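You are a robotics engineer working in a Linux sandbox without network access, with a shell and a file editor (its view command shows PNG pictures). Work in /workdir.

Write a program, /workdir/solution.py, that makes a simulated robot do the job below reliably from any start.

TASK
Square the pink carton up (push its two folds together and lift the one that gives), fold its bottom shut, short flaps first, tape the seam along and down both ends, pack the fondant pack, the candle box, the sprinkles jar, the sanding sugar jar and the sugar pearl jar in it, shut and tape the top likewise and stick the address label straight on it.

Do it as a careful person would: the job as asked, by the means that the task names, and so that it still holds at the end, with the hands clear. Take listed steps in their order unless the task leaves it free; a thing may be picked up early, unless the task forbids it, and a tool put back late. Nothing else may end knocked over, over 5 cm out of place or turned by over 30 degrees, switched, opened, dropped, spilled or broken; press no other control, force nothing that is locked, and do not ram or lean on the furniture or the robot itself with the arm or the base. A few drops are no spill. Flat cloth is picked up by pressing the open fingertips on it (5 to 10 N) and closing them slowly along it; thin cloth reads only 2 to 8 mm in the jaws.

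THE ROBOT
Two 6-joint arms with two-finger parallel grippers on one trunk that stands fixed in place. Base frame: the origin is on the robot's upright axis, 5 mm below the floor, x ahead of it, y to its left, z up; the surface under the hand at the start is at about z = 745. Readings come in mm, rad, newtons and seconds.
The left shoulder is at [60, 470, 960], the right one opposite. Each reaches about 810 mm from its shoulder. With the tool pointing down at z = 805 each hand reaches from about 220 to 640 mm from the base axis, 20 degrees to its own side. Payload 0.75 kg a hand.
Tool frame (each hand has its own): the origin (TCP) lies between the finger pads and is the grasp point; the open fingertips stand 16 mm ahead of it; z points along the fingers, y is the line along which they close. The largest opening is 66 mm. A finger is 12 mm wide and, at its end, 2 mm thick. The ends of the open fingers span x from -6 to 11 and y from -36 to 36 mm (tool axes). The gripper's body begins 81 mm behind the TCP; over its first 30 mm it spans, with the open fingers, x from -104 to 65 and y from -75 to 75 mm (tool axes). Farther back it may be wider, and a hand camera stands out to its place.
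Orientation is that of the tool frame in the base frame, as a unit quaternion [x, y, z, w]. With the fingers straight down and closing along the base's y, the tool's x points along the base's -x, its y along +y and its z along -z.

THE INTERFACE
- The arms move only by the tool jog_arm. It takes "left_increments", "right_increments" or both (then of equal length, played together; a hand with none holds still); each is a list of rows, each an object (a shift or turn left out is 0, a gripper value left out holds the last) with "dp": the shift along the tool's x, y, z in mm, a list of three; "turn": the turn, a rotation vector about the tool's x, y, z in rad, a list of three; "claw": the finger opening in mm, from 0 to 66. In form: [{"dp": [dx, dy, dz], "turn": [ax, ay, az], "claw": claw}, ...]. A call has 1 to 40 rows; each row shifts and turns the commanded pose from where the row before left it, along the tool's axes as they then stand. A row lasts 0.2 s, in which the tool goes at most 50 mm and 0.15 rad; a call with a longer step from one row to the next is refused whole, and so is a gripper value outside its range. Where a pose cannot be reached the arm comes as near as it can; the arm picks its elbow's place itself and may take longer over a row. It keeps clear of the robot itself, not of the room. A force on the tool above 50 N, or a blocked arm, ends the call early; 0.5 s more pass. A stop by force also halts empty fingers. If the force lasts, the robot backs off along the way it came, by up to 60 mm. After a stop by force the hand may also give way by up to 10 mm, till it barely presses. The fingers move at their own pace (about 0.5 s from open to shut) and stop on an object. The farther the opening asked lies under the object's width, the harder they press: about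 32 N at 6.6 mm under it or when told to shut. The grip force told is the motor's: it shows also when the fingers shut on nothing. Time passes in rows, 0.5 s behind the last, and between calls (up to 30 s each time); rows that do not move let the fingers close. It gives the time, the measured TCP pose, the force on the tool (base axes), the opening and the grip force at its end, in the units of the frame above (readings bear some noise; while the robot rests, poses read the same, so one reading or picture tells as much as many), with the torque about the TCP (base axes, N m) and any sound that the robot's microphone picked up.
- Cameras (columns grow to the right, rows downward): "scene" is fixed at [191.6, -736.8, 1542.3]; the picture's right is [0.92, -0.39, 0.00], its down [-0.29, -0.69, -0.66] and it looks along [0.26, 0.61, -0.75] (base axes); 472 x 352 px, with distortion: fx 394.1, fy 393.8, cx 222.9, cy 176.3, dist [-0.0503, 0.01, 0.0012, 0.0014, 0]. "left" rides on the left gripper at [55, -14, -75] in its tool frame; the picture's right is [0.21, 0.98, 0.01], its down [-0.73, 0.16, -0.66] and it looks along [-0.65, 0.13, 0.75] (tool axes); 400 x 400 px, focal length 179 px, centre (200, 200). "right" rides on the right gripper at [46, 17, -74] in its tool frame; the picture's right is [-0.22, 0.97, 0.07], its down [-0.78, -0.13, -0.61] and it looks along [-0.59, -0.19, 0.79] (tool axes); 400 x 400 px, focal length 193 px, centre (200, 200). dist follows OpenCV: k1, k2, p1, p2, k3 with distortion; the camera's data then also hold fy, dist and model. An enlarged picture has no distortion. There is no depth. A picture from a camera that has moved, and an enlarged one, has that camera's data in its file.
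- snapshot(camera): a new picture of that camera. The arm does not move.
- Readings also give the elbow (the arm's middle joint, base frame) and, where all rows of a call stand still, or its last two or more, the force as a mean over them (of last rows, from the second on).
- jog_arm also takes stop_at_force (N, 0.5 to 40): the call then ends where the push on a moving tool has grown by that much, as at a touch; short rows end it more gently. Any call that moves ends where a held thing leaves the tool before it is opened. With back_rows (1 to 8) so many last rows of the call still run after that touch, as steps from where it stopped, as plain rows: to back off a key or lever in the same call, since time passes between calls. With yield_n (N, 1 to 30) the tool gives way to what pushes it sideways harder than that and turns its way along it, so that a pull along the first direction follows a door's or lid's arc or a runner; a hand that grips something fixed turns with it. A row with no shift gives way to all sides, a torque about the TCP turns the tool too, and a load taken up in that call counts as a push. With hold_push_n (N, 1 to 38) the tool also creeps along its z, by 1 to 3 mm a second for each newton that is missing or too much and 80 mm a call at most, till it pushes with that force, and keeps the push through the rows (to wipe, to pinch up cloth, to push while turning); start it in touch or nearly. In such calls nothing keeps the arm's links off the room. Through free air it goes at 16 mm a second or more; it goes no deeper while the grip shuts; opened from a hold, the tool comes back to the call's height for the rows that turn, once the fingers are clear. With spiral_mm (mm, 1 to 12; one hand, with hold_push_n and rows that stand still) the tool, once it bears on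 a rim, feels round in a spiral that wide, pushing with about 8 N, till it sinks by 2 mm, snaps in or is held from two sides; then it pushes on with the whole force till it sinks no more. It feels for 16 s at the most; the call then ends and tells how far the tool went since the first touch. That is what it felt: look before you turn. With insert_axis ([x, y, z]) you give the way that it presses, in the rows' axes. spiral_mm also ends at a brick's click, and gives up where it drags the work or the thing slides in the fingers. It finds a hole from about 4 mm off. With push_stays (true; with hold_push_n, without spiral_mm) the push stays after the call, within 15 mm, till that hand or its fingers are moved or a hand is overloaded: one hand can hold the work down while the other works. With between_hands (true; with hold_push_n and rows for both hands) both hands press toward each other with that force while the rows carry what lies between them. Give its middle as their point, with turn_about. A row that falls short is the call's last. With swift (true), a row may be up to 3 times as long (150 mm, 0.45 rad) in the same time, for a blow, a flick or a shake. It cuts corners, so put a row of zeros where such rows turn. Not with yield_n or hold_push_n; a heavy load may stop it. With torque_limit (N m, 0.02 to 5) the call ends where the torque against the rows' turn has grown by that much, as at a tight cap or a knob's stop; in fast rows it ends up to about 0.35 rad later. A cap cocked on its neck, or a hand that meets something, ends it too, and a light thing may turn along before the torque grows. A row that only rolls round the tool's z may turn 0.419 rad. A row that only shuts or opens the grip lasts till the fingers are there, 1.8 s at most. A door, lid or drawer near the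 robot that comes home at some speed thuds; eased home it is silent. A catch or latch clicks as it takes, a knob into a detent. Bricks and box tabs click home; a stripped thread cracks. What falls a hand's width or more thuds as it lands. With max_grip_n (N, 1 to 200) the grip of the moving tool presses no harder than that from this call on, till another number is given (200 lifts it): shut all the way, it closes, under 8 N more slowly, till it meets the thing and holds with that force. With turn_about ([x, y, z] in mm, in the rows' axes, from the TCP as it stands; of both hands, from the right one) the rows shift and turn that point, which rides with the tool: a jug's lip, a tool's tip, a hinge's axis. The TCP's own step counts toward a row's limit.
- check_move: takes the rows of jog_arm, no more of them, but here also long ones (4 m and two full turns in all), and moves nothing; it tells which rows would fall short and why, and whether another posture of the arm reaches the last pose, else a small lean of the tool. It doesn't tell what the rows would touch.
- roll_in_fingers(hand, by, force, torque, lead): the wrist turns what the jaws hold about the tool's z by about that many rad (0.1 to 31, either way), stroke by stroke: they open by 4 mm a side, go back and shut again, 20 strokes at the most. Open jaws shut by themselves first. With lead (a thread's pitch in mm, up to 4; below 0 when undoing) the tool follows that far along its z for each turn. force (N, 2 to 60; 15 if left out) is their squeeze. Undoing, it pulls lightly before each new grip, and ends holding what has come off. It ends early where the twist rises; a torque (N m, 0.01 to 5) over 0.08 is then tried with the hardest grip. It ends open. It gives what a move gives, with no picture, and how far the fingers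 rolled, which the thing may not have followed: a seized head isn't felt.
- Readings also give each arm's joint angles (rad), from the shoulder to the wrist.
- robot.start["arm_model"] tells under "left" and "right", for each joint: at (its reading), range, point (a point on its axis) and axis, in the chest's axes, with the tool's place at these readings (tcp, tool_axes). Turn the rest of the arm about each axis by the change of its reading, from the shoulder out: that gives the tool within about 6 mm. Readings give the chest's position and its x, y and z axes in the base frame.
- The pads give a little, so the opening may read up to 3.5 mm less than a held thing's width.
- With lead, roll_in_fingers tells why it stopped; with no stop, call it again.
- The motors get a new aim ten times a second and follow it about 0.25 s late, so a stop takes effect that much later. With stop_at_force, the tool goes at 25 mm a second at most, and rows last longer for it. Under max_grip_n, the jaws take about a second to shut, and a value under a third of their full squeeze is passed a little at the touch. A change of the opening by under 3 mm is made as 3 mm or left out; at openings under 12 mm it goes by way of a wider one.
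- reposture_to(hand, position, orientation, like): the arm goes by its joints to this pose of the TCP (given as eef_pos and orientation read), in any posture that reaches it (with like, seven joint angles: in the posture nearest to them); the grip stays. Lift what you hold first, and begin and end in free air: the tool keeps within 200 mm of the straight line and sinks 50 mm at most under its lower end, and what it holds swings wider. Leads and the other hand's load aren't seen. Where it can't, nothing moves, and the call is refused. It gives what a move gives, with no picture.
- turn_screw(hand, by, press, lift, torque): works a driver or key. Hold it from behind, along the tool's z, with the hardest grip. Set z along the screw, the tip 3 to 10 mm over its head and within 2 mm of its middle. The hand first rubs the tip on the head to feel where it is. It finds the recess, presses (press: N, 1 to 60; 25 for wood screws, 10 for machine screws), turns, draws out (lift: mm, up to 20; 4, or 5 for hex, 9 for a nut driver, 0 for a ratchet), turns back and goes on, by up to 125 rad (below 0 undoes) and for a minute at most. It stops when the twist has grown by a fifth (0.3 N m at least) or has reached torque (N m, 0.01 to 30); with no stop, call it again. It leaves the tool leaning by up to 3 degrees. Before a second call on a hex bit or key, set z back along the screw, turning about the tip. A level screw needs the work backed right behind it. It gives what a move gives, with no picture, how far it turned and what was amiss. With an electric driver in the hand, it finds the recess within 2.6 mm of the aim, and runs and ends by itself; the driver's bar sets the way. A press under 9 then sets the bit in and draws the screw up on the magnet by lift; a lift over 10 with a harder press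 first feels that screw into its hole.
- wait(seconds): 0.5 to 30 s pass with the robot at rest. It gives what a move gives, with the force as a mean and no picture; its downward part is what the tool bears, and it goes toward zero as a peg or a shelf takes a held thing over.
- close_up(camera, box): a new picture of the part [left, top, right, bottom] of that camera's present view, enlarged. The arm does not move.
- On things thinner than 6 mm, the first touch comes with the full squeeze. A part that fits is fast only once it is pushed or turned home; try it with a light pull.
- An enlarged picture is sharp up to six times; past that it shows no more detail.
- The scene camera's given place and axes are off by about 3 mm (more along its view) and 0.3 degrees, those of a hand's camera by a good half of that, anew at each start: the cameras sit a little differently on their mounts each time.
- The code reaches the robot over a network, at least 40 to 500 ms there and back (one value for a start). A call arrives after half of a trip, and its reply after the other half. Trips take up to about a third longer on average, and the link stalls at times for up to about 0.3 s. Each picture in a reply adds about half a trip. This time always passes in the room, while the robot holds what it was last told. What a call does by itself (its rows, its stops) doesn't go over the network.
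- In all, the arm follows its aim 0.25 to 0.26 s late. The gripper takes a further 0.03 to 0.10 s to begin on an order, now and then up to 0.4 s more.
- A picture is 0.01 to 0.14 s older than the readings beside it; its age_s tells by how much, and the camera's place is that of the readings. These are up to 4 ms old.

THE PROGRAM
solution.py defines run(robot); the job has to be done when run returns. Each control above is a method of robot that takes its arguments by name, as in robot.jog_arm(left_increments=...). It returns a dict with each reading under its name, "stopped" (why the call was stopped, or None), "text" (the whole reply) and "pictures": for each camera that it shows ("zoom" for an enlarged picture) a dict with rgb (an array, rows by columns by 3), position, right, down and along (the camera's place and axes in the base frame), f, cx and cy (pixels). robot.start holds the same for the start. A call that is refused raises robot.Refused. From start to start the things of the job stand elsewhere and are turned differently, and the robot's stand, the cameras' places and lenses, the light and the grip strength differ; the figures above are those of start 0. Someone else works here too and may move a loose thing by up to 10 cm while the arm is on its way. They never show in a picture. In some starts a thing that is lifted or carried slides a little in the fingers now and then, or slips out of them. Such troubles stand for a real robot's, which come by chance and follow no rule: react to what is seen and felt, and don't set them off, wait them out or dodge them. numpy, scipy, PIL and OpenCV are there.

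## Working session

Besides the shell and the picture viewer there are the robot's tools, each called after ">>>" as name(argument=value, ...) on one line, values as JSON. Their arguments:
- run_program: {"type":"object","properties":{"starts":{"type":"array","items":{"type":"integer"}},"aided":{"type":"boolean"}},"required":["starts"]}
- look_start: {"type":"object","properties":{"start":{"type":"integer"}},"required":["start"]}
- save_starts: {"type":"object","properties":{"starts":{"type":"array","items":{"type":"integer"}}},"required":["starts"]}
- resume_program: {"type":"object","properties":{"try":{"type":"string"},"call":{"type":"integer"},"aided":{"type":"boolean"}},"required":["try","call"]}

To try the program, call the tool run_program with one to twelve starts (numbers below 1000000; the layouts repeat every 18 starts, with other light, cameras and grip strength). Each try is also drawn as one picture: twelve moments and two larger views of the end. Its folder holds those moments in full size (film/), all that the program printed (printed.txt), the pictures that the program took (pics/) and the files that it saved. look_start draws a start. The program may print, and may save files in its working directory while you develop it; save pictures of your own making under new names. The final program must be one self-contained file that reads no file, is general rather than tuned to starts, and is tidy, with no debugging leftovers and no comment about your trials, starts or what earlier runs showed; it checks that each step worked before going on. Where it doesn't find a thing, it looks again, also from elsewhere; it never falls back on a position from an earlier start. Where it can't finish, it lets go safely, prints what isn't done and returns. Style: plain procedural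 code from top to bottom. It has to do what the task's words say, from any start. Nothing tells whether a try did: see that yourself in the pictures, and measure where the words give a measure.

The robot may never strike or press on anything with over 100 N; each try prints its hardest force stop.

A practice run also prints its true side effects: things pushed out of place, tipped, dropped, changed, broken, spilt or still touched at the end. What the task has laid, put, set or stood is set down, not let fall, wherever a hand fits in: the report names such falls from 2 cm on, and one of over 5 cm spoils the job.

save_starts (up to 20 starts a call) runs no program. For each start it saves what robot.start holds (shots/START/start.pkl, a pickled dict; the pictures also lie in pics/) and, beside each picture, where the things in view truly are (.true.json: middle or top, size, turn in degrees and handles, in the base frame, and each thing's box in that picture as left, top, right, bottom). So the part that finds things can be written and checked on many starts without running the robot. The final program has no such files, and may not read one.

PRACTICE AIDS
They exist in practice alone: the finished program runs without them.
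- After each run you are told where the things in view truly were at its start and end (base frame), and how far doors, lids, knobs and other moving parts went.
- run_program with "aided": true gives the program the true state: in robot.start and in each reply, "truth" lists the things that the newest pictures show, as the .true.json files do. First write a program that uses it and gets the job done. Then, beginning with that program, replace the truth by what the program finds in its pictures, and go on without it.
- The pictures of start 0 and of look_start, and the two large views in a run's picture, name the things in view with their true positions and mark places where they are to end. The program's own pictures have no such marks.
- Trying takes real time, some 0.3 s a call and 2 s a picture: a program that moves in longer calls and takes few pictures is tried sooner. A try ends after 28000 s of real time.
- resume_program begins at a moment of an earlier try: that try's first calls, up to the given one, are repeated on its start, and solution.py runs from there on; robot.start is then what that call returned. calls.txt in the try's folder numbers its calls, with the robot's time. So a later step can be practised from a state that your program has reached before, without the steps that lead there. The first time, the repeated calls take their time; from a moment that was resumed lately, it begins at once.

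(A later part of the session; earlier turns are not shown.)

```bash
cd /workdir && cat src/flaps.py src/carton.py
```

```text
# ---------------------------------------------------------------- the flaps

def flap_hinge(box, flap):
    """The way out of the carton at an upper flap, the way along its hinge, the hinge's middle and its length."""
    C, a, m = box
    return {"near": (-a, m, C - 111.5 * a - 3.5 * UP, 146), "far": (a, m, C + 111.5 * a - 3.5 * UP, 146),
            "left": (m, a, C + 76.5 * m, 220), "right": (-m, a, C - 76.5 * m, 220)}[flap]


def on_flap(box, flap, angle, radius, R, along=0.0, face=1, press=0.0, claw=0, finger=0):
    """A way point with the fingertips on a flap that is folded in by `angle`, on its outer (1) or inner (-1) face.

    `along` is the place along the hinge, ahead or to the left; `finger` picks one fingertip of an open hand."""
    out, side, hinge, _ = flap_hinge(box, flap)
    s, c = np.sin(np.radians(angle)), np.cos(np.radians(angle))
    normal = face * (c * out + s * UP)
    tip = hinge + along * side + radius * (c * UP - s * out) + 3 * normal
    return way(tip - R @ vec(0, finger * (claw / 2 + 1), TIP), R, claw, -press * normal)


def raised(point, by):
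    return dict(point, p=point["p"] + (by * UP if np.isscalar(by) else by), push=None)


def pushing(point, push):
    return dict(point, push=np.r_[push, 0, 0, 0])


def slant(direction, pitch):
    return unit(direction) * np.cos(np.radians(pitch)) - UP * np.sin(np.radians(pitch))


def hooked(direction):
    """Tool axes that slant down in that direction with one finger above the other, so that its pad faces downward."""
    return aim(slant(direction, 48), x=np.cross(UP, direction))


def set_carton(within=9, aside=0):
    """Draw the standing carton by its right flap to the work place, or so far to the right of it."""
    goal = S["work"] - (0, aside, 0)
    for attempt in range(6):
        box = C, a, m = see_carton()
        shift_by, turn_by = (goal - C) * (1, 1, 0), wrap(S["yaw"] - bearing(a))
        if max(np.linalg.norm(shift_by), 2.6 * abs(turn_by)) < within + 1.5 * attempt:
            return box
        fold, swing = min(S["standing"][7], 0), []
        p = C - 76.5 * m + 55 * spin(a, -fold) @ UP
        for t in np.linspace(0, 1, 6):
            Q = spin(UP, turn_by * t)
            swing.append(way(C + shift_by * t + Q @ (p - C), Q @ spin(a, -fold) @ aim((0.3 * (Q @ a)[0] + fold / 80) * a - UP, x=-a)))
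        before, after = [raised(point, -65 * point["R"][:, 2]) for point in (swing[0], swing[-1])]
        travel(right=onto("right", dict(before, claw=60), *swing))
        move(right=[swing[0], way(claw=0), way()] + swing + [way(), way(claw=40), way(), after], speed=80, turn=0.08)
        stand_back(["right"])
        S["standing"][:3] = *goal[:2], S["yaw"]
    raise Failed("the carton could not be set in its place")


def splay(flap, most):
    """Bend an upper flap so many degrees outward with one hand, while the other one holds the carton by a short flap."""
    box = _, a, m = carton_box()
    hand, other = HANDS if flap in ("left", "near") else HANDS[::-1]
    held = "far" if flap == "near" else "near"
    out, _, _, length = flap_hinge(box, flap)
    R = {"left": aim(0.4 * a - m - UP, x=-UP), "right": aim(0.6 * m - UP, x=-UP)}
    arc = [on_flap(box, flap, angle, radius, R[hand], -50 * (flap in HANDS), -1, press) for angle, radius, press in
           ((25, 70, 0), (10, 55, 0), (-0.3 * most, 48, 2), (-0.6 * most, 48, 3),
            (-0.8 * most, 48, 4), (-most, 48, 5), (-0.5 * most, 52, 0))]
    angle = S["standing"][4 + FLAPS.index(held)]
    if angle > -15:
        grip = on_flap(box, held, angle, 48, aim(-0.8 * SIDE[other] * m - UP, x=-SIDE[other] * m), 15 * SIDE[other], 0, 0, 40)
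        off = raised(grip, -70 * grip["R"][:, 2])
    else:
        grip, off = on_flap(box, held, angle, 14, R[other], face=-1), on_flap(box, held, 15, 70, R[other])
    travel(**{hand: [onto(hand, raised(arc[0], 45), *arc), arc[0]], other: [onto(other, raised(off, 30), grip), off]})
    move(**{other: [grip, way(claw=0), way()]}, speed=80)
    move(**{hand: arc[1:-1], other: [pushing(way(), -press * out * length / 220) for press in (3.5, 3.5, 2.5, 1.5)]}, speed=70)
    rep(); peek(carton_box()[0], 240)
    move(**{hand: [arc[-1], raised(arc[-1], 70)], other: [way(), way(claw=off["claw"]), off, raised(off, 30)]}, speed=100)
    S["folds"][FLAPS.index(flap)] = -0.5 * most
    stand_back()


def open_top():
    """Bend all four upper flaps outward till they stay clear of the gripper."""
    for _ in range(10):
        set_carton()
        upright = [flap for flap in ("left", "right", "near", "far") if S["standing"][4 + FLAPS.index(flap)] > -30]
        if not upright:
            return
        splay(upright[0], 100 if upright[0] in HANDS else 85)
    raise Failed("the top flaps do not stay open")


def erect():
    """Set the carton in its place, and stand the long flaps up: they may lean a little outward, but not inward."""
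    for beyond in (10, 12, 16, 20, 25, 30, 35, None):
        box = _, _, m = set_carton(9 if S["height"] > 150 else 14)
        folds = S["standing"][[5, 7]]
        inward, outward = (folds > 2) & (S["height"] < 150), folds < (-13, -24)
        if beyond is None or not (inward | outward).any():
            return box
        if inward.any():
            splay(HANDS[folds.argmax()], 14 + beyond)
            continue
        arcs = {hand: [on_flap(box, hand, angle, radius, aim(-SIDE[hand] * m - 0.45 * UP, x=-UP), press=press, claw=50)
                       for angle, radius, press in ((-75, 100, 0), (-55, 55, 1), (-25, 55, 3), (farthest, 55, 4), (-40, 60, 0))]
                for hand, farthest in zip(HANDS, np.where(outward, beyond, 8))}
        travel(**{hand: [onto(hand, raised(arc[0], 90), *arc), arc[0]] for hand, arc in arcs.items()})
        move(**{hand: arc[1:] + [raised(arc[-1], 130)] for hand, arc in arcs.items()}, speed=70)
        S["folds"][[1, 3]] = -12
        stand_back()


def fold_far_flap():
    """Hold the carton by its near flap, draw the far one in, and take that end's edge between the right fingers."""
    box = _, a, m = S["box"] = erect()
    start, R = min(S["standing"][4], S["standing"][6], 0) - 5, aim(-0.8 * m - UP, x=-m)
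    gather = ((start - 20, 65 - start / 2, 0), (start, 58, 0.5), (0, 55, 1))
    hold = [on_flap(box, "near", angle, radius, R, 15, 1, press, 50, 1) for angle, radius, press in gather]
    hold.append(on_flap(box, "near", 3, 55, R, 15))
    pull = [on_flap(box, "far", angle, radius, aim(np.interp(angle, (-40, 75), (0.5, 0)) * m - UP, x=m), -8, 1, press, 50, 1)
            for angle, radius, press in gather + ((25, 58, 2), (50, 58, 3), (80, 54, 4), (110, 50, 4))]
    travel(left=[onto("left", raised(hold[0], 50), *hold), hold[0]], right=[onto("right", raised(pull[0], 50), *pull), pull[0]])
    move(left=hold[1:] + [way()] * 3, right=pull[1:3], speed=60)
    move(left=[pushing(hold[-1], press * a) for press in (2, 2.5, 1.5, 0)], right=pull[3:], speed=60)
    tips(); peek(carton_box()[0], 240)
    if sum(SIDE[hand] * (aimed(hand)[0] - pose(hand)[0]) @ a for hand in HANDS) > 25:
        raise Failed("the far flap does not fold in")
    move(right=[raised(pull[-1], 80), astride(12, 66, 56), astride(14, 0, 56)], speed=80)
    if S["height"] > 150:
        move(right=[astride(16, -30, 60, 4), astride(8, -30, 19, 4)] + [astride(8, -30, 19, 4)] * 10, speed=60)
        tips(); peek(carton_box()[0], 240)
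        move(right=[astride(16, -26, 48), astride(20, -16, 48, 1)], speed=40)      # nearly level, the flap keeps the carton square
    else:
        move(right=[astride(16, -20, 60, 12), astride(20, -20, 48, 12)], speed=60)
    tips(); peek(carton_box()[0], 240); mark('far')
    travel(left=[way(claw=40), way(), way(hold[-1]["p"] - 60 * R[:, 2])])


def astride(inside, height, claw, press=0):
    """A way point with one of the right fingers outside the far wall and the other over the far flap."""
    C, a, m = S["box"]
    return way(C + (111.5 - inside) * a + (height + TIP - 3.5) * UP, aim(-UP, x=m), claw, -press * UP)


def fork(angle, radius, along, ahead, down, roll=0, claw=66):
    """A way point with one of the left fingers on the near flap and the other one outside the left flap."""
    C, a, _ = S["box"]
    line = slant(a, np.interp(C[0] + S["height"], (450, 490), (34, 24)))      # steeper where the arms' platform is near
    R = spin(line, roll) @ aim(line, x=-UP)
    return pushing(on_flap(S["box"], "near", angle, radius, R, along, claw=claw, finger=-1), ahead * a - down * UP)


def rolled_fork():
    """Way points that fold the left flap halfway with the outer finger, so that it keeps the far flap down."""
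    return [fork(95, 47, along, 0, 10, roll, claw)
            for along, roll, claw in ((22, 0, 66), (30, 15, 66), (30, 50, 66), (30, 75, 56), (30, 85, 50))]


def fold_near_flap():
    """Push the near flap in. The far one cannot be creased far in over the goods, so there it is held down."""
    aside = np.clip(38 - S["standing"][5], 30, 54)
    push = [fork(*step) for step in ((-25, 65, aside, 0, 0), (0, 62, aside, 2, 0), (25, 62, aside - 3, 3.5, 1),
                                     (50, 62, aside / 2 + 11, 3.5, 2), (75, 56, 25, 2, 4), (94, 48, 23, 1, 12))]
    travel(left=[onto("left", raised(push[0], 60), *push), push[0]])
    move(left=push[1:], speed=60)
    if S["height"] < 150:
        press_on("left", rolled_fork(), speed=40)
        move(left=pushing(way(), -10 * UP))
    else:
        move(left=fork(94, 48, 15, 1, 14), speed=40)
    tips(); peek(S["box"][0], 240); mark('fork')
    move(right=[astride(16, -20, 60), astride(16, 10, 60), astride(16, 90, 60)], speed=80)


def fold_right_flap():
    """Fold the right flap over the short ones, and draw the left hand out as it comes down.

    The upper finger ends on the flap and the lower one at the wall, where it keeps the carton from sliding."""
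    box = _, a, m = S["box"]
    arc = [on_flap(box, "right", angle, radius, hooked(m), -62, 1, press, 66, 1) for angle, radius, press in
           ((-35, 62, 0), (0, 53, 2), (25, 48, 4), (50, 42, 5), (65, 39, 6), (75, 39, 8), (90, 42, 12))]
    travel(right=[onto("right", raised(arc[0], 70), *arc), arc[0]])
    if S["height"] < 150:
        move(right=arc[1:-2], speed=60)
        rep(); peek(carton_box()[0], 240); mark('right')
        move(left=rolled_fork()[::-1], speed=40)
    else:       # the empty carton slides easily
        move(right=arc[1:-2], left=[pushing(way(), -back * m - 14 * UP) for back in (2, 3.5, 4, 3)], speed=60)
    rep(); peek(carton_box()[0], 240)
    p = aimed("left")[0]
    move(left=[way(p + 3 * UP - 15 * a, claw=66), way(p - 50 * a + 10 * UP), way(p - 75 * a + 28 * UP)], right=arc[-2:], speed=60)
    travel(left=way(aimed("left")[0] + 60 * UP + 40 * m))
    S["folds"] = vec(90, 0, 90, 90)
    mark('out')


def fold_left_flap():
    box = _, a, _ = locate_carton()
    if S["standing"][[4, 6]].min() < 55:
        raise Failed("the short flaps did not stay under the long ones")
    start = S["standing"][5]
    fold = [on_flap(box, "left", angle, 58, hooked(spin(UP, -40) @ a), -80, 1, press) for angle, press in
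            zip(np.r_[start - 35, np.linspace(start, 90, 5)], (0, 1, 3, 4, 5, 8))]
    travel(left=[onto("left", raised(fold[0], 70), *fold), fold[0]])
    move(left=fold[1:], speed=60)
    rep('crease')


def hold_seam(beyond):
    """Set the left finger so far beyond the seam that its pad holds both long flaps; the right hand holds them meanwhile."""
    S["folds"] = vec(90, 90, 90, 50)
    box = _, a, _ = see_carton()
    both = [on_flap(box, "right", angle, 46, aim(-UP, x=-a), 10, 1, press, 66, -1)
            for angle, press in ((15, 0), (45, 2), (70, 5), (90, 14))]
    travel(right=[onto("right", raised(both[0], 70), *both), both[0]])
    move(right=both[1:], speed=60)
    S["folds"][:] = 90
    box = _, a, _ = locate_carton()
    hold = on_flap(box, "left", 90, 76.5 + beyond, hooked(spin(UP, -40) @ a), -88, 1, 12, 66, 1)
    travel(left=[way(), way(aimed("left")[0] + 35 * UP - 5 * a), raised(hold, 60 * UP - 14 * a), raised(hold, 20 * UP - 10 * a)], speed=80)
    travel(left=raised(hold, 10), speed=40)
    move(left=[raised(hold, 0), hold, hold], speed=40)
    rep('hold'); peek(carton_box()[0], 240)
    travel(right=[way(), raised(both[-1], 100)])


def shut_end():
    """Fold the upper flaps, the short ones first, and leave the left hand on the left one."""
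    fold_far_flap()
    fold_near_flap()
    fold_right_flap()
    fold_left_flap()
    travel(right=[way()] + [way(aimed("right")[0] + up * UP - back * S["box"][2]) for up, back in ((30, 30), (90, 120))])


def hold_shut():
    """Get both long flaps under the left finger."""
    beyond = 7
    for _ in range(4):
        hold_seam(beyond)
        see_carton()
        left, right = S["standing"][[5, 7]]
        if min(left, right) > 70:
            return stand_back(["right"])
        beyond += 4 * np.sign(left - right)
        lift_left_hand()
        S["folds"] = vec(90, 50, 90, 50)
        fold_left_flap()
    raise Failed("the long flaps could not be held shut")


def lift_left_hand():
    p, (_, a, m) = aimed("left")[0], carton_box()
    travel(left=[way(), way(p + 25 * UP - 25 * a), way(p + 110 * UP - 40 * a + 60 * m)])


# ---------------------------------------------------------------- seeing the carton

FLAPS = ("near", "left", "far", "right")


def tube_faces(folds, corner=90, open_below=True):
    """The carton about its middle: x along the seam, z along the tube; the upper flaps are folded in as given."""
    side = 76.7 * heading(corner)
    corners = [vec(-111.7, 0, 0) - side, vec(-111.7, 0, 0) + side, vec(111.7, 0, 0) + side, vec(111.7, 0, 0) - side]
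    faces = [] if open_below else [corners - 49 * UP]
    for i, fold in enumerate(folds):
        p, q, hinge = corners[i], corners[(i + 1) % 4], (48, 52)[i % 2] * UP
        along = unit(q - p)
        ray, low = 74 * spin(along, fold) @ UP, hinge + (73 if open_below else 1) * UP
        faces += [(p - low, q - low, q + hinge, p + hinge),
                  hinge + np.array([p + 4 * along, q - 4 * along, q - 4 * along + ray, p + 4 * along + ray])]
    return np.array(faces)


def lying_faces(x, y, yaw, corner):
    """The carton lying on a long wall, whose middle is at x, y."""
    faces = tube_faces((0, 0, 0, 0), corner) + 78.2 * heading(corner)
    return faces @ np.array([heading(yaw), UP, heading(yaw + 90)]) + (x, y, S["table"])


def standing_faces(x, y, yaw, corner, *folds):
    return tube_faces(folds, corner, S["height"] > 150) @ spin(UP, yaw).T + (x, y, S["table"] + S["height"] - 50.5)


def match_carton(shape, first, spread):
    """Fit shape(numbers) to the pink in new pictures. Gives the numbers, and whether they fit well."""
    views, first, spread = [snap(camera) for camera in HANDS + ("scene",)], np.array(first, float), np.array(spread, float)
    maps = [pink(view, 0.05) for view in views]
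    gains = [np.nan_to_num(shown - 0.4) / (covered(view, shape(*first)).sum() + 3000) for view, shown in zip(views, maps)]

    def overlap(numbers):
        faces = shape(*numbers)
        return sum(gain[covered(view, faces) > 0].sum() for view, gain in zip(views, gains))

    def scene(numbers):
        faces = shape(*numbers)
        return [(view, faces) for view in views]

    nudges = np.pad(lattice((-1, 1, 3), (-1, 1, 3), (-0.6, 0.6, 3)), ((0, 0), (0, len(first) - 3)))
    fits = []
    for steps in ((20, 12, 8, 5), (80, 50, 35, 20, 20, 12, 12, 8, 5)):
        numbers = first
        for step in steps:
            numbers = max(numbers + step * nudges, key=overlap)
        for fold in np.eye(len(first))[4:]:
            merits = {by: overlap(numbers + by * fold) - abs(by) / 8000 - (abs(numbers @ fold + by) > 95) for by in range(-130, 91, 10)}
            numbers = numbers + fold * max(merits, key=merits.get)
        numbers = fit(scene, numbers, spread, maps, (8, 6, 4, 3, 2))[0]
        inside, around = agreement(views, maps, shape(*numbers))
        carton_log(shape, numbers, views, inside, around, '')
        fits.append((numbers, inside > 0.45 and around < 0.1, inside - around))
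        if fits[0][1] and np.linalg.norm((numbers - first)[:2]) < 30:
            break
    return max(fits, key=lambda one: one[1:])[:2]


def stand_back(hands=HANDS):
    """Take the hands up and aside, to where their cameras see the work place."""
    places = {"left": vec(330, 290 if S["carton blocks"] else 130, 290), "right": vec(260, -380, 300)}
    travel(**{hand: onto(hand, looking(places[hand] + S["table"] * UP, S["work"] + vec(0, -30, 60), 0)) for hand in hands})


def lies_reversed(views, x, y, yaw, table, odds):
    """Whether the slits between the flat carton's flaps show `odds` times darker with the carton taken end for end."""
    slit = np.array([[s * heading(yaw) + t * heading(yaw + 90) for s in np.arange(-48, -21)] for t in (-110, -90, -70, 70, 90, 110)])
    depth = []
    for s in (1, -1):
        lines = np.vstack([sample(np.where(blackish(view), np.nan, view["light"]), project(view, vec(x, y, table + 10) + s * slit))
                           for view in views])
        depth.append(np.nanmean(np.median(lines, 1) - lines.min(1)))
    return depth[1] > odds * depth[0]


def see_flat_carton():
    (x, y, yaw), found = match_carton(lambda *numbers: flat_faces(*numbers, S["table"]), S["flat"], (12, 12, 5))
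    yaw += 180 * (found and lies_reversed([snap(camera) for camera in HANDS + ("scene",)], x, y, yaw, S["table"], 3))
    S["flat"] = vec(x, y, S["flat"][2] + wrap(yaw - S["flat"][2]))
    if not found:
        raise Failed("the flat carton is not to be seen")


def carton_box():
    """The middle between the upper hinges of the standing carton, the way along its seam and the way to the left."""
    x, y, yaw = S["standing"][:3]
    return vec(x, y, S["table"] + S["height"]), heading(yaw), heading(yaw + 90)


def locate_carton():
    S["standing"], found = match_carton(standing_faces, np.r_[S["standing"][:3], 90, S["folds"]], (12, 12, 5, 3, 5, 5, 5, 5))
    if not found:
        raise Failed("the carton does not stand as it should")
    return carton_box()


def see_carton():
    top = carton_box()[0]
    travel(right=onto("right", looking(top + (-90, -60, 225), top, 0)))
    return locate_carton()
```

```bash
cd /workdir && cat src/dev.py; grep -nE "^(100|135|push|END|RETRY|MARK)|lying" runs/184_start192/log.txt | head -40; ls runs/184_start192
```

```text
# ================================================================ practice harness
import json, pickle, copy, os, time as _time
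np.set_printoptions(precision=1,suppress=True,linewidth=200)
_LOG=open('log.txt','a')
def log(*a):
    print(*a,file=_LOG); _LOG.flush()
TR={}
from scipy.optimize import least_squares
def force(hand): return np.array(S["reading"][hand + "_wrist_force"], float)
class Dev:
    def __init__(s,robot,n=0):
        s.r=robot; s.n=n; s.start=robot.start; s.Refused=robot.Refused; s.take(robot.start); s.rec=open('rec.pkl','ab')
    def take(s,r):
        if r.get('truth'):
            for t in r['truth']: t['n']=s.n; TR[t['name'].replace('pink carton ','')]=t
    def __getattr__(s,name):
        f=getattr(s.r,name)
        def g(**k):
            r=f(**k); s.n+=1; s.take(r)
            d={a:b for a,b in r.items() if a not in('pictures',)}
            d['pics']={c:{a:b for a,b in p.items() if a!='rgb'} for c,p in r.get('pictures',{}).items()}
            for c,p in r.get('pictures',{}).items():
                cv2.imwrite(f'p{s.n:04d}.png',p['rgb'][:,:,::-1])
            pickle.dump((s.n,name,{a:b for a,b in k.items() if 'incre' not in a},d,copy.deepcopy({k:S.get(k) for k in('command','trim')+STATE})),s.rec); s.rec.flush()
            extra=[l for l in r.get('text','').split('\n') if l and not l.startswith(('time','left_','right_','chest','left joints','right joints','stops so far'))]
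            if extra and name not in('snapshot','close_up'): log(f'  [{s.n}]',' | '.join(extra)[:260])
            return r
        return g
def mark(tag):
    n=S['robot'].n
    pickle.dump((n,{k:v for k,v in S.items() if k!='robot'},TR),open(f'state_{tag}.pkl','wb'))
    log('MARK',tag,'call',n,'t',S['reading']['time'],_time.strftime('%H:%M:%S'))
def dev_begin(robot,run=None,tag=None):
    if run is None:
        S.update(robot=Dev(robot),reading=robot.start); return
    import glob
    n,st,tr=pickle.load(open(sorted(glob.glob(f'/workdir/runs/{run}*/state_{tag}.pkl'),key=len)[0],'rb'))
    TR.update(tr); S.update(st); S['robot']=Dev(robot,n)
    [t.setdefault('lying',False) for t in S['things'].values()]
    for k in STATE: S.setdefault(k,{h:np.zeros(6) for h in HANDS})
    if 'left_eef_pos' in robot.start: S['reading']=robot.start
def rep(tag='',hands=HANDS):
    s=f"[{S['robot'].n}] {tag} t={S['reading']['time']}"
    for h in ([hands] if isinstance(hands,str) else hands):
        s+=f" | {h[0]} p{pose(h)[0].astype(int)} e{(pose(h)[0]-aimed(h)[0]).round().astype(int)} F{force(h).astype(int)} M{(10*moment(h)).round().astype(int)} w{opening(h)}"
    log(s)
def _proj(c,P):
    d=np.asarray(P,float)-c['position']; z=d@c['along']
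    return np.array([c['cx']+c['f']*(d@c['right'])/z,c['cy']+c['f']*(d@c['down'])/z]),c['f']/z
PEEK=False
def peek(P,half=220,tag=''):
    if not PEEK: return
    if 'devcam' not in S: S['devcam']={k:v for k,v in S['robot'].snapshot(camera='scene')['pictures']['scene'].items() if k!='rgb'}
    (u,v),k=_proj(S['devcam'],P); w=min(half*k,235); h=w*0.745
    u=np.clip(u,w,472-w); v=np.clip(v,h,352-h)
    S['robot'].close_up(camera='scene',box=[int(u-w),int(v-h),int(u+w),int(v+h)])
    tell(tag)
def tell(tag=''):
    n=S['robot'].n
    s=' '.join(f"{''.join(w[0] for w in k.split())}={t['now']:.0f}" for k,t in sorted(TR.items(),key=lambda e:e[0].split()[::-1]) if 'now' in t and t['n']==n)
    for k in ("pink carton",):
        t=TR.get(k)
        if t and t['n']==n: s+=f" {k[-6:]}:{np.array(t.get('centre',t.get('top'))).astype(int)} y{t['yaw']:.0f} t{t.get('tilt')}"
    log(f'[{n}] {tag} TRUE',s)
def dev_at(robot,run,n,tag):
    """resume at call n (a picture call, or one followed by another call) of a run"""
    import glob
    dev_begin(robot,run,tag); S['robot'].n=n
    for t in TR.values(): t['n']=min(t['n'],n-1)
    with open(sorted(glob.glob(f'/workdir/runs/{run}*/rec.pkl'),key=len)[0],'rb') as f:
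        while True:
            r=pickle.load(f)
            if r[0]<=n and 'left_eef_pos' in r[3]: S['reading']=r[3]
            if r[0]==n+1: S.update(r[4]); break

OFF6={'left':np.radians([-1,.8,-.7,2.4,.7,-3.7]),'right':np.radians([-1.5,1.4,-1.5,2.7,2.9,4.7])}
def adopt(off=OFF6):
    S['offset']=off; S['aim']={h:joints_for(h,*S['command'][h],joints(h))+off[h] for h in HANDS}; S['lead']={h:np.zeros(6) for h in HANDS}; S['trim']={h:np.zeros(6) for h in HANDS}
def true_carton():
    """origin = centre of the front wall's inner face; axes a,b,n; wall angle"""
    n0=max(t['n'] for k,t in TR.items() if 'flap' in k or 'wall' in k); ts={k:t for k,t in TR.items() if t['n']==n0}
    th=next((t['now'] if k!='back wall' else 180-t['now'] for k,t in ts.items() if 'wall' in k),None)
    if th is None: th=TR['left wall']['now']
    d=vec(np.cos(np.radians(th)),0,np.sin(np.radians(th))); A=[];B=[]
    mid={'front':vec(0,0,0),'back':150*d,'left':vec(-110,0,0)+75*d,'right':vec(110,0,0)+75*d}; nn=vec(d[2],0,-d[0]); o={'front':-UP,'back':UP,'left':-nn,'right':nn}
    for k,t in ts.items():
        w=k.split()
        if w[-1]=='wall': A.append(mid[w[0]]+1.5*o[w[0]]); B.append(t['centre'])
        if k=='pink carton': A.append(-1.5*UP); B.append(t['centre'])
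        if w[-1]=='flap': A.append(mid[w[0]]+1.5*o[w[0]]+vec(0,(1 if w[1]=='top' else -1)*(47 if w[0] in HANDS else 50.5),0)); B.append(t['pivot'])
    A=np.array(A);B=np.array(B); R=Rotation.align_vectors(B-B.mean(0),A-A.mean(0))[0].as_matrix()
    return B.mean(0)-R@A.mean(0),R,th
def frame(end=-1):
    """middle of the long flaps' hinges at the upper end, seam direction (pointing right or ahead), and the direction across"""
    O,F,th=true_carton(); a=unit(F[:,0]*vec(1,1,0)); a*=np.sign(a@vec(1,-1,0))
    return O+F@vec(75*np.cos(np.radians(th)),50.5*np.sign(F[2,1]),75*np.sin(np.radians(th))),a,np.cross(UP,a)
def truth0(st):
    return {t['name'].replace('pink carton ',''):t for c in ('scene','left','right') for t in json.load(open(f'/workdir/shots/{st%18}/pics/000_{c}.true.json'))['things']}
def true_gun():
    """roller middle and gun axes in the right tool's frame"""
    g=TR['blue tape gun']; p,R=pose('right'); H=vec(*g['handles'][0]); G0=R@spin(vec(0,1,0),-10)@np.diag([-1.,1,-1])
    def f(r):
        G=rotmat(r)@G0
        return np.r_[H+G@vec(92.9,16.6,0)-g['centre'],wrap(bearing(G[:,0])-g['yaw'])*np.hypot(*G[:2,0]),np.degrees(np.arccos(G[2,2]))-g['tilt'],.5*(np.abs(G[2])@g['size']-np.diff(g['foot_top_z'])),r]
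    G=rotmat(least_squares(f,vec(.01,.01,0)).x)@G0
    return R.T@(H+S['gauge']+G@vec(232,-33.5,0)-p),R.T@G
def gunrep(C,a,m):
    P,G=true_gun(); p,R=pose('right'); log('   roller',np.array([a,m,UP])@(p+R@P-C),'in hand',(P-ROLLER).round(),np.degrees(rotvec(G@np.diag([-1.,1,-1]))),'lean %.1f'%np.degrees(np.arctan2((R@G)[:,0]@a,-(R@G)[2,0])),'skew %.1f cant %.1f'%(np.degrees((R@G)[:,2]@a),np.degrees((R@G)[2,2])))
def gauge():
    """shift from the true frame to the program's, by the flat carton"""
    O,F,th=true_carton(); S['gauge']=vec(*S['flat'][:2],S['table']+3)-O-75*F[:,0]; log('gauge',S['gauge'])
TN={'fondant pack':'fondant pack','candle box':'candle box','red jar':'sprinkles jar','blue jar':'sanding sugar jar','white jar':'sugar pearl jar','label':'address label','gun':'blue tape gun'}
def seen_log(k,n,score,doubt,agree):
    if 'gauge' not in S or TN.get(k) not in TR: return
    t=TR[TN[k]]; c=vec(*(t['handles'][0] if k=='gun' else t['centre']))+S['gauge']
    log(f"[{S['robot'].n}] seen {k}",n[:3].round(),'err',np.r_[n[:2]-c[:2],0 if 'jar' in k else wrap(n[2]-t['yaw']-90*(k=='label'),180)],f'sc {score:.2f}',doubt[:2],agree)
def carton_log(shape,n,views,inside,around,agree):
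    e=''
    try:
        O,F,th=true_carton(); c={'lying_faces':O,'standing_faces':frame()[0]}.get(shape.__name__,O+75*F[:,0])+S['gauge']
        e=np.r_[n[:2]-c[:2],wrap(n[2]-bearing(F[:,0]),180)],round(th)
    except Exception as x: pass
    log(f"[{S['robot'].n}] carton",n.round(),'err',*e,f'in {inside:.2f} out {around:.2f}',agree); tell() if len(n)>4 else 0
    pickle.dump((shape.__name__,n,S.get('height'),[{k:x for k,x in v.items() if k not in('smooth','tint','light')} for v in views],copy.deepcopy(TR)),open(f"v{S['robot'].n:04d}.pkl",'wb'))
    ims=[]
    for v in views:
        im=v['rgb'].copy()
        for ring in project(v,shape(*n)): cv2.polylines(im,[ring.round().astype(np.int32)],True,(0,255,0),1)
        ims.append(cv2.resize(im,(400,400)))
    cv2.imwrite(f"c{S['robot'].n:04d}.png",np.hstack(ims)[:,:,::-1])
def dev_from(robot,run,tag):
    """resume whichever try of the run(s) matches robot.start"""
    import glob
    best=[]
    for f in glob.glob(f'/workdir/runs/{run}*/state_{tag}.pkl'): best.append(pickle.load(open(f,'rb')))
    def far(b):
        if 'left_eef_pos' in robot.start: return sum(np.abs(np.subtract(b[1]['reading'][h+'_eef_pos'],robot.start[h+'_eef_pos'])).sum() for h in HANDS)
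        return 0
    if 'left_eef_pos' not in robot.start and len(best)>1: robot.start=robot.wait(seconds=.5); k=1
    else: k=0
    n,st,tr=min(best,key=far); TR.update(tr); S.update(st); S['robot']=Dev(robot,n+k); [t.setdefault('lying',False) for t in S['things'].values()]
    if 'left_eef_pos' in robot.start: S['reading']=robot.start
def tips():
    C,a,m=S['box']; log('   tips',*[f"{h[0]}{(np.array([a,m,UP])@(pose(h)[0]+pose(h)[1]@vec(0,(opening(h)/2+1)*(-1 if h=='left' else 1),16)-C)).round()} F{(np.array([a,m,UP])@force(h)).round()}" for h in HANDS])
def zoom(cam,P,half=40):
    v=snap(cam); u,w=project(v,P); k=half*v['f']/((P-v['eye'])@v['axes'][:,2]); k=max(k,20); u,w=np.clip([u,w],k,399-k)
    S['robot'].close_up(camera=cam,box=[int(u-k),int(w-k),int(u+k),int(w+k)]); log('zoom',S['robot'].n)
def rp(box):
    C,a,m=box; Mz=pose('right')[1][:,2]@moment('right'); peek(C,240)
    if not PEEK: return log('[%d] Mz %.2f'%(S['robot'].n,Mz))
    if 'blue tape gun' in TR and 'gauge' in S: C1,a1,m1=frame(); _LOG.write('Mz %.2f moved %s'%(Mz,(np.array([a,m])@(C1+S['gauge']-C)).round())); gunrep(C1+S['gauge'],a1,m1)
def far_view(C=None):
    C,a,m=frame() if C is None else C; P=C+113*a-25*UP
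    ws=[looking(C+s*a+k*m+z*UP,P,r) for s,k,z in ((200,-130,40),(180,-130,40),(160,-130,30),(150,-130,30)) for r in (0,30,-30,60,-60,90,-90)]
    travel(right=onto('right',next(w for w in ws if reaches('right',w)))); zoom('right',P,70)

def inside_log(k,thing):
    t=TR.get(TN[k])
    if t and 'gauge' in S:
        C,a,m=carton_box(); c=vec(*t['centre'])+S['gauge']
        log('   inside',k,'true',np.array([a,m,UP])@(c-C),'tilt',t['tilt'],'yaw',t['yaw'],'err',thing['centre']-c,'yaw',round(bearing(thing['axes'][:,0])),thing['size'].round())
def sabotage(seed,names,lo=0.55,hi=1.0):
    """let each of these things fall once, somewhere on its way into the carton"""
    global put
    real=put; rng=np.random.default_rng(seed); todo=list(names)
    def put(hand,name,places,R,height):
        if name in todo and hand=='right' and gaps(places[0][None],S['carton blocks'][:1])[0]<0:
            todo.remove(name); A=aloft(hand,*aimed(hand),height); B=aloft(hand,places[0],R,height); f=min(rng.uniform(lo,hi+.15),1)
            q=posture(hand,A)*(1-f)+posture(hand,B)*f
            travel(right=[A,way(q=q)]); move(right=[way(claw=66),way()]); log('SABOTAGE',name,round(f,2)); let_go(hand,66)
            t=TR[TN[name]]; C,a,m=carton_box(); log('   fell to',np.array([a,m,UP])@(vec(*t['centre'])+S['gauge']-C),t['tilt'])
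            return None
        return real(hand,name,places,R,height)

def topple(seed,names,hands=HANDS):
    """let each of these things fall once soon after it was lifted"""
    global put
    real=put; rng=np.random.default_rng(seed); todo=list(names)
    def put(hand,name,places,R,height):
        if name in todo and hand in hands:
            todo.remove(name); p,Q=aimed(hand)
            ws=[w for w in [aloft(hand,p,spin(heading(rng.uniform(0,360)),42)@Q,100) for _ in range(30)] if reaches(hand,way(p,Q),w)]
            travel(**{hand:ws[0]}); move(**{hand:[way(claw=66),way()]}); log('SABOTAGE',name); move(**{hand:aloft(hand,p,Q,170)}); let_go(hand,66)
            t=TR[TN[name]]; log('   fell to',t['centre'],t['tilt'])
            return None
        return real(hand,name,places,R,height)

def where(e):
    import traceback
    return ' '.join(f.name for f in traceback.extract_tb(e.__traceback__)[2:])
6:MARK survey call 40 t 52.6 16:39:53
49:push 12 354
54:MARK square call 205 t 262.7 16:42:53
60:MARK stood call 217 t 286.3 16:43:12
61:END ok
c0058.png
c0071.png
c0077.png
c0088.png
c0094.png
c0105.png
c0111.png
c0122.png
c0128.png
c0140.png
c0146.png
c0158.png
c0164.png
c0175.png
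c0181.png
c0205.png
c0208.png
c0217.png
calls.txt
film
film.png
log.txt
p0003.png
p0004.png
p0005.png
p0007.png
p0008.png
p0010.png
p0011.png
p0013.png
p0014.png
p0016.png
p0017.png
p0019.png
p0020.png
p0022.png
p0023.png
p0025.png
p0026.png
p0028.png
p0029.png
p0031.png
p0032.png
p0034.png
p0035.png
p0038.png
p0039.png
p0040.png
p0044.png
p0045.png
p0056.png
p0057.png
p0058.png
p0059.png
p0060.png
p0061.png
p0069.png
p0070.png
p0071.png
p0072.png
p0073.png
p0074.png
p0075.png
p0076.png
p0077.png
p0078.png
p0079.png
p0080.png
p0086.png
p0087.png
p0088.png
p0089.png
p0090.png
p0091.png
p0092.png
p0093.png
p0094.png
p0095.png
p0096.png
p0097.png
p0103.png
p0104.png
p0105.png
p0106.png
p0107.png
p0108.png
p0109.png
p0110.png
p0111.png
p0112.png
p0113.png
p0114.png
p0120.png
p0121.png
p0122.png
p0123.png
p0124.png
p0125.png
p0126.png
p0127.png
p0128.png
p0129.png
p0130.png
p0131.png
p0138.png
p0139.png
p0140.png
p0141.png
p0142.png
p0143.png
p0144.png
p0145.png
p0146.png
p0147.png
p0148.png
p0149.png
p0156.png
p0157.png
p0158.png
p0159.png
p0160.png
p0161.png
p0162.png
p0163.png
p0164.png
p0165.png
p0166.png
p0167.png
p0173.png
p0174.png
p0175.png
p0176.png
p0177.png
p0178.png
p0179.png
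p0180.png
p0181.png
p0182.png
p0183.png
p0184.png
p0203.png
p0204.png
p0205.png
p0206.png
p0207.png
p0208.png
p0215.png
p0216.png
p0217.png
pics
printed.txt
rec.pkl
solution.py
state_square.pkl
state_stood.pkl
state_survey.pkl
v0058.pkl
v0071.pkl
v0077.pkl
v0088.pkl
v0094.pkl
v0105.pkl
v0111.pkl
v0122.pkl
v0128.pkl
v0140.pkl
v0146.pkl
v0158.pkl
v0164.pkl
v0175.pkl
v0181.pkl
v0205.pkl
v0208.pkl
v0217.pkl
```

```bash
cd /workdir && sed -n 40,61p runs/184_start192/log.txt; tail -30 runs/184_start192/calls.txt | cut -c1-150; for d in runs/183_start* runs/184_start*; do echo $d; grep -A3 -E "\] 135 " $d/log.txt | cut -c1-220 | grep -E "135|carton"; done
```

```text
goal [ 385. -280.  -87.] meant [ 371.7 -292.7  -81.6]
[158] carton [ 371. -295.  -83.] err [-1.3  1.4  0.2] 2 in 0.91 out 0.00 
[164] carton [ 371. -295.  -83.] err [-1.2  1.4  0.2] 2 in 0.91 out 0.00 
[170] nudged t=214.9 | r p[ 302 -471  759] e[ 2 -1  2] F[ 5 -1 -5] M[0 0 2] w0.0
goal [ 385. -280.  -87.] meant [ 375.4 -277.9  -85.3]
[175] carton [ 373. -278.  -89.] err [-1.1  1.5  0.1] 2 in 0.91 out 0.00 
slide 48.0 [[373.0, -278.0, -89.0], [373.0, -278.0, -89.0], [373.0, -278.0, -89.0]]
[181] carton [ 373. -278.  -89.] err [-1.1  1.5  0.1] 2 in 0.91 out 0.00 
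at 8.707755514805626
push 12 354
[196] 100 t=245.8 | l p[357 -81 749] e[-13  -1  -3] F[-3 11  7] M[-18  -1   5] w0.0 | r p[ 375 -259  913] e[ 3 -3  5] F[-11 -17  14] M[-5  0 -1] w66.0
[199] 135 t=253.6 | l p[362  43 940] e[-6  5 -3] F[ 7 -6 -3] M[-1  1 -1] w0.0 | r p[ 371 -182  876] e[-1 27 13] F[ 0 10 22] M[-6  1  2] w63.2
[205] carton [ 371. -206.  -88.   79.] err [-0.1 -1.6  0.8] 78 in 0.85 out 0.01 
[205] carton [ 371. -206.  -88.   79.] err [-0.1 -1.6  0.8] 78 in 0.85 out 0.01 
MARK square call 205 t 262.7 16:42:53
[208] carton [ 371. -206.  -88.   79.] err [-0.1 -1.8  0.8] 78 in 0.85 out 0.01 
[211] tipped t=279.1 | r p[ 488 -238  987] e[ 3 -3  1] F[-10  -5   1] M[2 0 0] w2.3
meant [ 410.  -230.   -88.1]
[217] carton [ 402. -245.  -88.   79.    1.    0.    2.   -1.] err [0.  1.7 0.4] 78 in 0.87 out 0.01 
[217]  TRUE bbf=-1 fbf=0 lbf=0 rbf=0 ftf=1 bw=102 lw=78 rw=78 carton:[ 322 -234  869] y-88 t90
MARK stood call 217 t 286.3 16:43:12
END ok
188 232.1 s jog_arm
189 233.2 s jog_arm
190 234.4 s jog_arm
191 235.5 s jog_arm
192 236.9 s jog_arm
193 238.3 s jog_arm
194 239.8 s jog_arm
195 241.2 s jog_arm
196 245.8 s jog_arm
197 246.8 s jog_arm
198 250.7 s jog_arm
199 253.6 s jog_arm
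200 256.2 s wait
201 260.7 s jog_arm
202 262.7 s jog_arm
203 262.8 s snapshot
204 263.0 s snapshot
205 263.2 s snapshot
206 263.8 s snapshot
207 264.0 s snapshot
208 264.1 s snapshot
209 270.0 s jog_arm
210 272.7 s jog_arm
211 279.1 s jog_arm
212 281.3 s jog_arm
213 284.7 s jog_arm
214 286.3 s jog_arm
215 286.5 s snapshot
216 286.6 s snapshot
217 286.8 s snapshot
runs/183_start167
[138] 135 t=240.0 | l p[393   3 937] e[ 1  4 -2] F[ 8 -9 -2] M[-1 -1  0] w0.0 | r p[ 382 -238  867] e[-1 10  7] F[-5  0 26] M[-3  4  2] w64.6
[144] carton [ 382. -283.  -92.   88.] err [-0.5 -2.   1.4] 87 in 0.84 out 0.02 
[147] carton [ 382. -283.  -92.   87.] err [-0.8 -1.4  1. ] 87 in 0.85 out 0.02 
runs/183_start171
[110] 135 t=195.6 | l p[366 131 937] e[-2  3 -1] F[ 7 -5 -3] M[ 0 -1  0] w0.0 | r p[ 413 -104  866] e[-7 10  7] F[-9 -6 21] M[-7  2  0] w65.4
[116] carton [ 419. -136.  -77.   87.] err [-0.9 -0.6  0.7] 87 in 0.86 out 0.01 
[119] carton [ 419. -136.  -77.   87.] err [-1.  -0.5  0.6] 87 in 0.86 out 0.01 
runs/183_start172
[132] 135 t=259.4 | l p[409  36 941] e[-2  2 -5] F[ 9 -9 -2] M[ 0 -1  0] w0.0 | r p[ 390 -219  873] e[ 3 -6  6] F[ -9 -11  26] M[6 3 2] w64.7
[139] carton [ 383. -252.  -96.   90.] err [-1.6 -1.1  0.5] 90 in 0.80 out 0.04 
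runs/183_start173
[113] 135 t=184.4 | l p[335  38 936] e[ 0  4 -1] F[ 5 -7 -3] M[ 0 -1  0] w0.0 | r p[ 385 -214  865] e[ 6 -5  7] F[ -9 -12  25] M[6 4 2] w64.9
[120] carton [ 387. -247.  -81.   89.] err [ 0.1 -2.   0.8] 89 in 0.88 out 0.00 
runs/183_start174
[137] 135 t=266.0 | l p[370  32 940] e[ 1  3 -3] F[ 7 -7 -2] M[-1 -1  1] w0.0 | r p[ 385 -224  846] e[ -5  -6 -17] F[-6 -5  2] M[-1  1  2] w65.8
[143] carton [ 396. -288.  -71.   90.] err [-10.   80.2  12.8] 2 in 0.63 out 0.42 
[143] carton [ 404. -365.  -85.  103.] err [-2.8  3.4 -0.3] 2 in 0.70 out 0.19 
[146] carton [ 395. -272.  -85.   68.] err [-11.4  96.2  -0.6] 2 in 0.72 out 0.29 
[156] 135 t=302.6 | l p[368  37 940] e[-2  5 -2] F[ 7 -7 -3] M[-1 -1  1] w0.0 | r p[ 382 -219  848] e[ -4  -5 -15] F[-7 -6  0] M[-1  1  1] w65.8
[162] carton [ 372. -286.  -54.   89.] err [-34.7  82.3  30. ] 2 in 0.64 out 0.37 
[162] carton [ 403. -364.  -85.  103.] err [-2.9  3.5 -0.4] 2 in 0.70 out 0.19 
[165] carton [ 395. -271.  -85.   68.] err [-11.5  96.5  -0.5] 2 in 0.72 out 0.28 
[196] 135 t=363.8 | l p[395  33 940] e[ 3  4 -3] F[ 7 -6 -3] M[-1 -1  1] w0.0 | r p[ 381 -224  851] e[ -4  -6 -12] F[-6 -5  1] M[-1  1  1] w65.9
[203] carton [ 382. -283.  -90.   90.] err [-2.6 91.  -0.3] 2 in 0.64 out 0.35 
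[203] carton [ 285. -370.  -92.  101.] err [-99.5   3.8  -2.4] 2 in 0.72 out 0.17 
[237] 135 t=430.8 | l p[372  45 940] e[ 1  1 -3] F[ 6 -7 -4] M[ 0 -1  1] w0.0 | r p[ 377 -209  848] e[ -4  -7 -15] F[-6 -6  0] M[-1  1  2] w65.9
[243] carton [ 382. -267.  -87.   92.] err [-8.  88.  -0.5] 2 in 0.62 out 0.34 
[243] carton [ 387. -352.  -86.  100.] err [-3.   3.6 -0.2] 2 in 0.71 out 0.19 
[246] carton [ 356. -269.  -86.   68.] err [-33.8  86.7  -0.2] 2 in 0.71 out 0.20 
[256] 135 t=467.2 | l p[367  42 941] e[ 2  2 -2] F[ 7 -7 -4] M[-1 -1  1] w0.0 | r p[ 368 -213  849] e[ -6  -6 -14] F[-6 -4  1] M[-1  1  1] w65.9
[262] carton [ 340. -285. -115.   86.] err [-51.3  71.8 -29.9] 2 in 0.64 out 0.34 
[262] carton [ 283. -359.  -89.  100.] err [-107.5   -2.    -4. ] 2 in 0.69 out 0.18 
[265] carton [ 379. -269.  -86.   68.] err [-12.   88.3  -0.4] 2 in 0.72 out 0.28 
[289] 135 t=519.7 | l p[359  38 940] e[-1  4 -3] F[ 6 -7 -3] M[-1 -1  1] w0.0 | r p[ 374 -219  851] e[ -4  -7 -12] F[-7 -6  1] M[-1  1  2] w65.9
[295] carton [ 339. -286. -114.   87.] err [-53.9  75.8 -30.1] 2 in 0.63 out 0.34 
[295] carton [ 390. -358.  -84.  102.] err [-3.   3.4 -0.2] 2 in 0.71 out 0.19 
[298] carton [ 373. -267.  -89.   66.] err [-20.3  94.5  -4.7] 2 in 0.73 out 0.31 
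[308] 135 t=556.1 | l p[353  40 940] e[ 0  3 -2] F[ 6 -7 -2] M[-1 -1  1] w0.0 | r p[ 366 -215  848] e[ -5  -5 -15] F[-6 -5  1] M[-1  0  1] w65.9
[314] carton [ 339. -284. -114.   87.] err [-54.1  77.8 -30. ] 2 in 0.64 out 0.34 
[314] carton [ 342. -361.  -89.   99.] err [-51.2   1.   -5.1] 2 in 0.67 out 0.15 
[317] carton [ 369. -256.  -90.   62.] err [-23.6 105.4  -5.9] 2 in 0.72 out 0.29 
[327] 135 t=591.9 | l p[359  30 940] e[-1  2 -2] F[ 7 -7 -3] M[-1 -1  0] w0.0 | r p[ 367 -224  848] e[ -4  -5 -16] F[-6 -5  2] M[-1  1  1] w65.9
[333] carton [ 367. -291.  -65.   83.] err [-31.7  75.2  15.4] 2 in 0.68 out 0.33 
[333] carton [ 389. -322.  -81.   90.] err [-9.6 43.6 -0.1] 2 in 0.70 out 0.29 
[336] carton [ 367. -255.  -87.   62.] err [-31.3 111.   -6.6] 2 in 0.73 out 0.26 
[367] 135 t=655.2 | l p[376  63 939] e[ 0  4 -4] F[ 6 -6 -3] M[-1 -1  0] w0.0 | r p[ 377 -195  849] e[ -6  -7 -15] F[-6 -6  1] M[-1  1  1] w66.0
[373] carton [ 383. -255.  -88.   89.] err [-5.9 83.6 -0.2] 2 in 0.62 out 0.33 
[373] carton [ 373. -322.    2.   79.] err [-16.8  16.5  89.9] 2 in 0.69 out 0.19 
[376] carton [ 358. -225.  -88.   58.] err [-31.6 114.   -0.2] 2 in 0.71 out 0.36 
[386] 135 t=691.6 | l p[380  57 940] e[ 3  1 -3] F[ 7 -6 -3] M[-1 -1  1] w0.0 | r p[ 374 -197  845] e[ -5  -5 -18] F[-5 -6  1] M[0 1 0] w66.0
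[392] carton [ 386. -262.  -85.   90.] err [-10.7  82.8  -0.6] 2 in 0.62 out 0.33 
[392] carton [ 393. -342.  -84.  100.] err [-3.   3.5 -0.2] 2 in 0.69 out 0.19 
[395] carton [ 367. -259.  -84.   68.] err [-29.7  86.1   0. ] 2 in 0.70 out 0.25 
[422] 135 t=745.3 | l p[360  45 942] e[ 3  1 -1] F[ 6 -6 -3] M[-1 -1  1] w0.0 | r p[ 375 -207  847] e[ -5  -6 -16] F[-6 -6  0] M[0 1 0] w66.0
[428] carton [ 375. -277.  -72.   84.] err [-22.2  74.9  10.9] 2 in 0.66 out 0.39 
[428] carton [ 394. -348.  -83.  102.] err [-2.9  3.4 -0.2] 2 in 0.69 out 0.19 
[431] carton [ 371. -255.  -88.   64.] err [-25.9  96.6  -5.4] 2 in 0.71 out 0.29 
[462] 135 t=807.7 | l p[370  62 939] e[-1  1 -3] F[ 6 -6 -3] M[-1 -1  1] w0.0 | r p[ 378 -193  847] e[ -5  -8 -17] F[-6 -6  0] M[0 0 1] w65.9
[468] carton [ 385. -254.  -86.   87.] err [-8.6 84.3 -0.1] 2 in 0.62 out 0.34 
[468] carton [ 376. -321.    4.   79.] err [-17.7  17.  -89.8] 2 in 0.69 out 0.19 
[471] carton [ 378. -208.  -90.   54.] err [-15.1 130.3  -3.6] 2 in 0.73 out 0.27 
[503] 135 t=871.6 | l p[374  30 940] e[-1  4 -3] F[ 8 -7 -3] M[-1 -1  1] w0.0 | r p[ 374 -228  849] e[ -5  -7 -15] F[-4 -5  0] M[0 1 1] w65.8
[510] carton [ 368. -294.  -75.   92.] err [-18.5  79.9  12.8] 2 in 0.64 out 0.43 
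[510] carton [ 383. -370.  -88.  102.] err [-3.   3.3 -0.3] 2 in 0.72 out 0.18 
[523] 135 t=909.3 | l p[370  29 939] e[-1  2 -4] F[ 7 -7 -3] M[-1  0  1] w0.0 | r p[ 369 -223  849] e[ -6  -4 -15] F[-6 -5  0] M[-1  1  2] w65.8
[530] carton [ 334. -292. -117.   85.] err [-51.9  83.1 -29.7] 2 in 0.65 out 0.32 
[530] carton [ 383. -371.  -88.  103.] err [-3.2  3.5 -0.2] 2 in 0.73 out 0.18 
[543] 135 t=947.1 | l p[370  26 939] e[ 0  1 -4] F[ 8 -7 -3] M[-1 -1  0] w0.0 | r p[ 369 -226  849] e[ -5  -5 -15] F[-6 -4  1] M[-1  1  2] w65.8
[549] carton [ 330. -289. -119.   86.] err [-55.6  87.6 -31.5] 2 in 0.65 out 0.32 
[549] carton [ 350. -375.  -88.  103.] err [-35.8   1.2  -0.9] 2 in 0.70 out 0.14 
[552] carton [ 367. -280.  -87.   67.] err [-19.2  96.1  -0.2] 2 in 0.75 out 0.25 
runs/183_start175
[97] 135 t=196.1 | l p[334  -8 931] e[-1  0 -5] F[ 6 -8 -3] M[ 0 -1  0] w0.0 | r p[ 388 -257  863] e[ 5 -6  7] F[ -7 -10  27] M[6 4 2] w65.3
[103] carton [ 394. -297.  -80.   90.] err [-0.5 -1.1 -0. ] 90 in 0.83 out 0.01 
[106] carton [ 393. -297.  -80.   90.] err [-0.8 -1.2  0.1] 90 in 0.88 out 0.01 
runs/183_start176
[83] 135 t=131.7 | l p[398  58 928] e[ 0  4 -4] F[ 7 -6 -5] M[ 0 -1  0] w0.0 | r p[ 407 -199  857] e[ 3 -6  4] F[-7 -9 22] M[2 3 0] w65.5
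[89] carton [ 409. -236.  -90.   90.] err [-1.1 -0.4  0.2] 89 in 0.88 out 0.00 
[92] carton [ 409. -236.  -90.   90.] err [-1.1 -0.5  0.2] 89 in 0.88 out 0.00 
runs/183_start177
[124] 135 t=239.1 | l p[373  34 931] e[ 1  3 -2] F[ 7 -7 -3] M[-1 -1  0] w0.0 | r p[ 430 -215  861] e[ 7 -4  7] F[-7 -9 25] M[6 6 3] w65.3
[130] carton [ 438. -275.  -80.   90.] err [-0.3 -0.3  0.5] 90 in 0.90 out 0.02 
[130] carton [ 438. -275.  -80.   90.] err [-0.3 -0.3  0.5] 90 in 0.90 out 0.02 
runs/183_start178
[120] 135 t=243.7 | l p[411  60 943] e[ 0  3 -4] F[ 8 -7 -2] M[-1 -1  0] w0.0 | r p[ 428 -199  874] e[ 5 -9  7] F[-12 -14  24] M[8 2 2] w64.8
[126] carton [ 424. -228.  -89.   90.] err [-0.7 -1.   0.3] 90 in 0.85 out 0.00 
[129] carton [ 424. -228.  -89.   90.] err [-0.7 -0.9  0.3] 90 in 0.85 out 0.00 
runs/183_start179
[96] 135 t=157.3 | l p[381  50 934] e[ 1  2 -2] F[ 7 -7 -4] M[ 0 -1  0] w0.0 | r p[ 424 -203  863] e[ 6 -8  8] F[-11 -12  25] M[7 4 3] w65.1
[102] carton [ 426. -233.  -82.   89.] err [-0.3  0.2  1. ] 90 in 0.89 out 0.00 
[105] carton [ 426. -233.  -82.   89.] err [-0.3 -0.1  1. ] 90 in 0.88 out 0.00 
runs/183_start185
[135] 135 t=279.1 | l p[377   0 938] e[ 3  1 -3] F[ 8 -9 -2] M[0 0 0] w0.0 | r p[ 387 -256  868] e[ 3 -9  6] F[-13 -14  29] M[6 3 3] w64.5
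[141] carton [ 384. -283.  -88.   91.] err [ 0.1 -2.   0.3] 90 in 0.86 out 0.01 
[144] carton [ 384. -283.  -87.   91.] err [-0.2 -2.   0.4] 90 in 0.87 out 0.01 
runs/183_start203
[112] 135 t=201.7 | l p[390   5 937] e[-1  6 -4] F[ 8 -9 -2] M[-1 -1  0] w0.0 | r p[ 400 -252  867] e[ 6 -4  6] F[-8 -9 27] M[5 5 2] w65.5
[118] carton [ 392. -316.  -91.   90.] err [-1.2  1.  -0.1] 90 in 0.90 out 0.00 
[118] carton [ 392. -316.  -91.   90.] err [-1.2  1.  -0.1] 90 in 0.90 out 0.00 
runs/184_start156
[144] 135 t=208.0 | l p[342  41 940] e[ 0  7 -2] F[ 6 -7 -2] M[ 0 -1  0] w0.0 | r p[ 374 -210  870] e[-1  1  7] F[-12 -12  29] M[9 4 3] w65.1
[150] carton [ 378. -240.  -81.   87.] err [-0.8 -1.4  0.6] 87 in 0.88 out 0.01 
[153] carton [ 378. -240.  -81.   87.] err [-0.7 -1.2  0.3] 87 in 0.81 out 0.01 
runs/184_start174
[195] 135 t=316.0 | l p[324  75 941] e[ 0  3 -2] F[ 5 -7 -2] M[-1 -1  1] w0.0 | r p[ 358 -144  877] e[-6 28 13] F[ 0 11 21] M[-5 -1  2] w63.2
[201] carton [ 364. -164.  -80.   80.] err [-0.2 -0.5  0.9] 79 in 0.88 out 0.01 
[201] carton [ 364. -164.  -80.   80.] err [-0.2 -0.5  0.9] 79 in 0.88 out 0.01 
runs/184_start192
[199] 135 t=253.6 | l p[362  43 940] e[-6  5 -3] F[ 7 -6 -3] M[-1  1 -1] w0.0 | r p[ 371 -182  876] e[-1 27 13] F[ 0 10 22] M[-6  1  2] w63.2
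[205] carton [ 371. -206.  -88.   79.] err [-0.1 -1.6  0.8] 78 in 0.85 out 0.01 
[205] carton [ 371. -206.  -88.   79.] err [-0.1 -1.6  0.8] 78 in 0.85 out 0.01 
```

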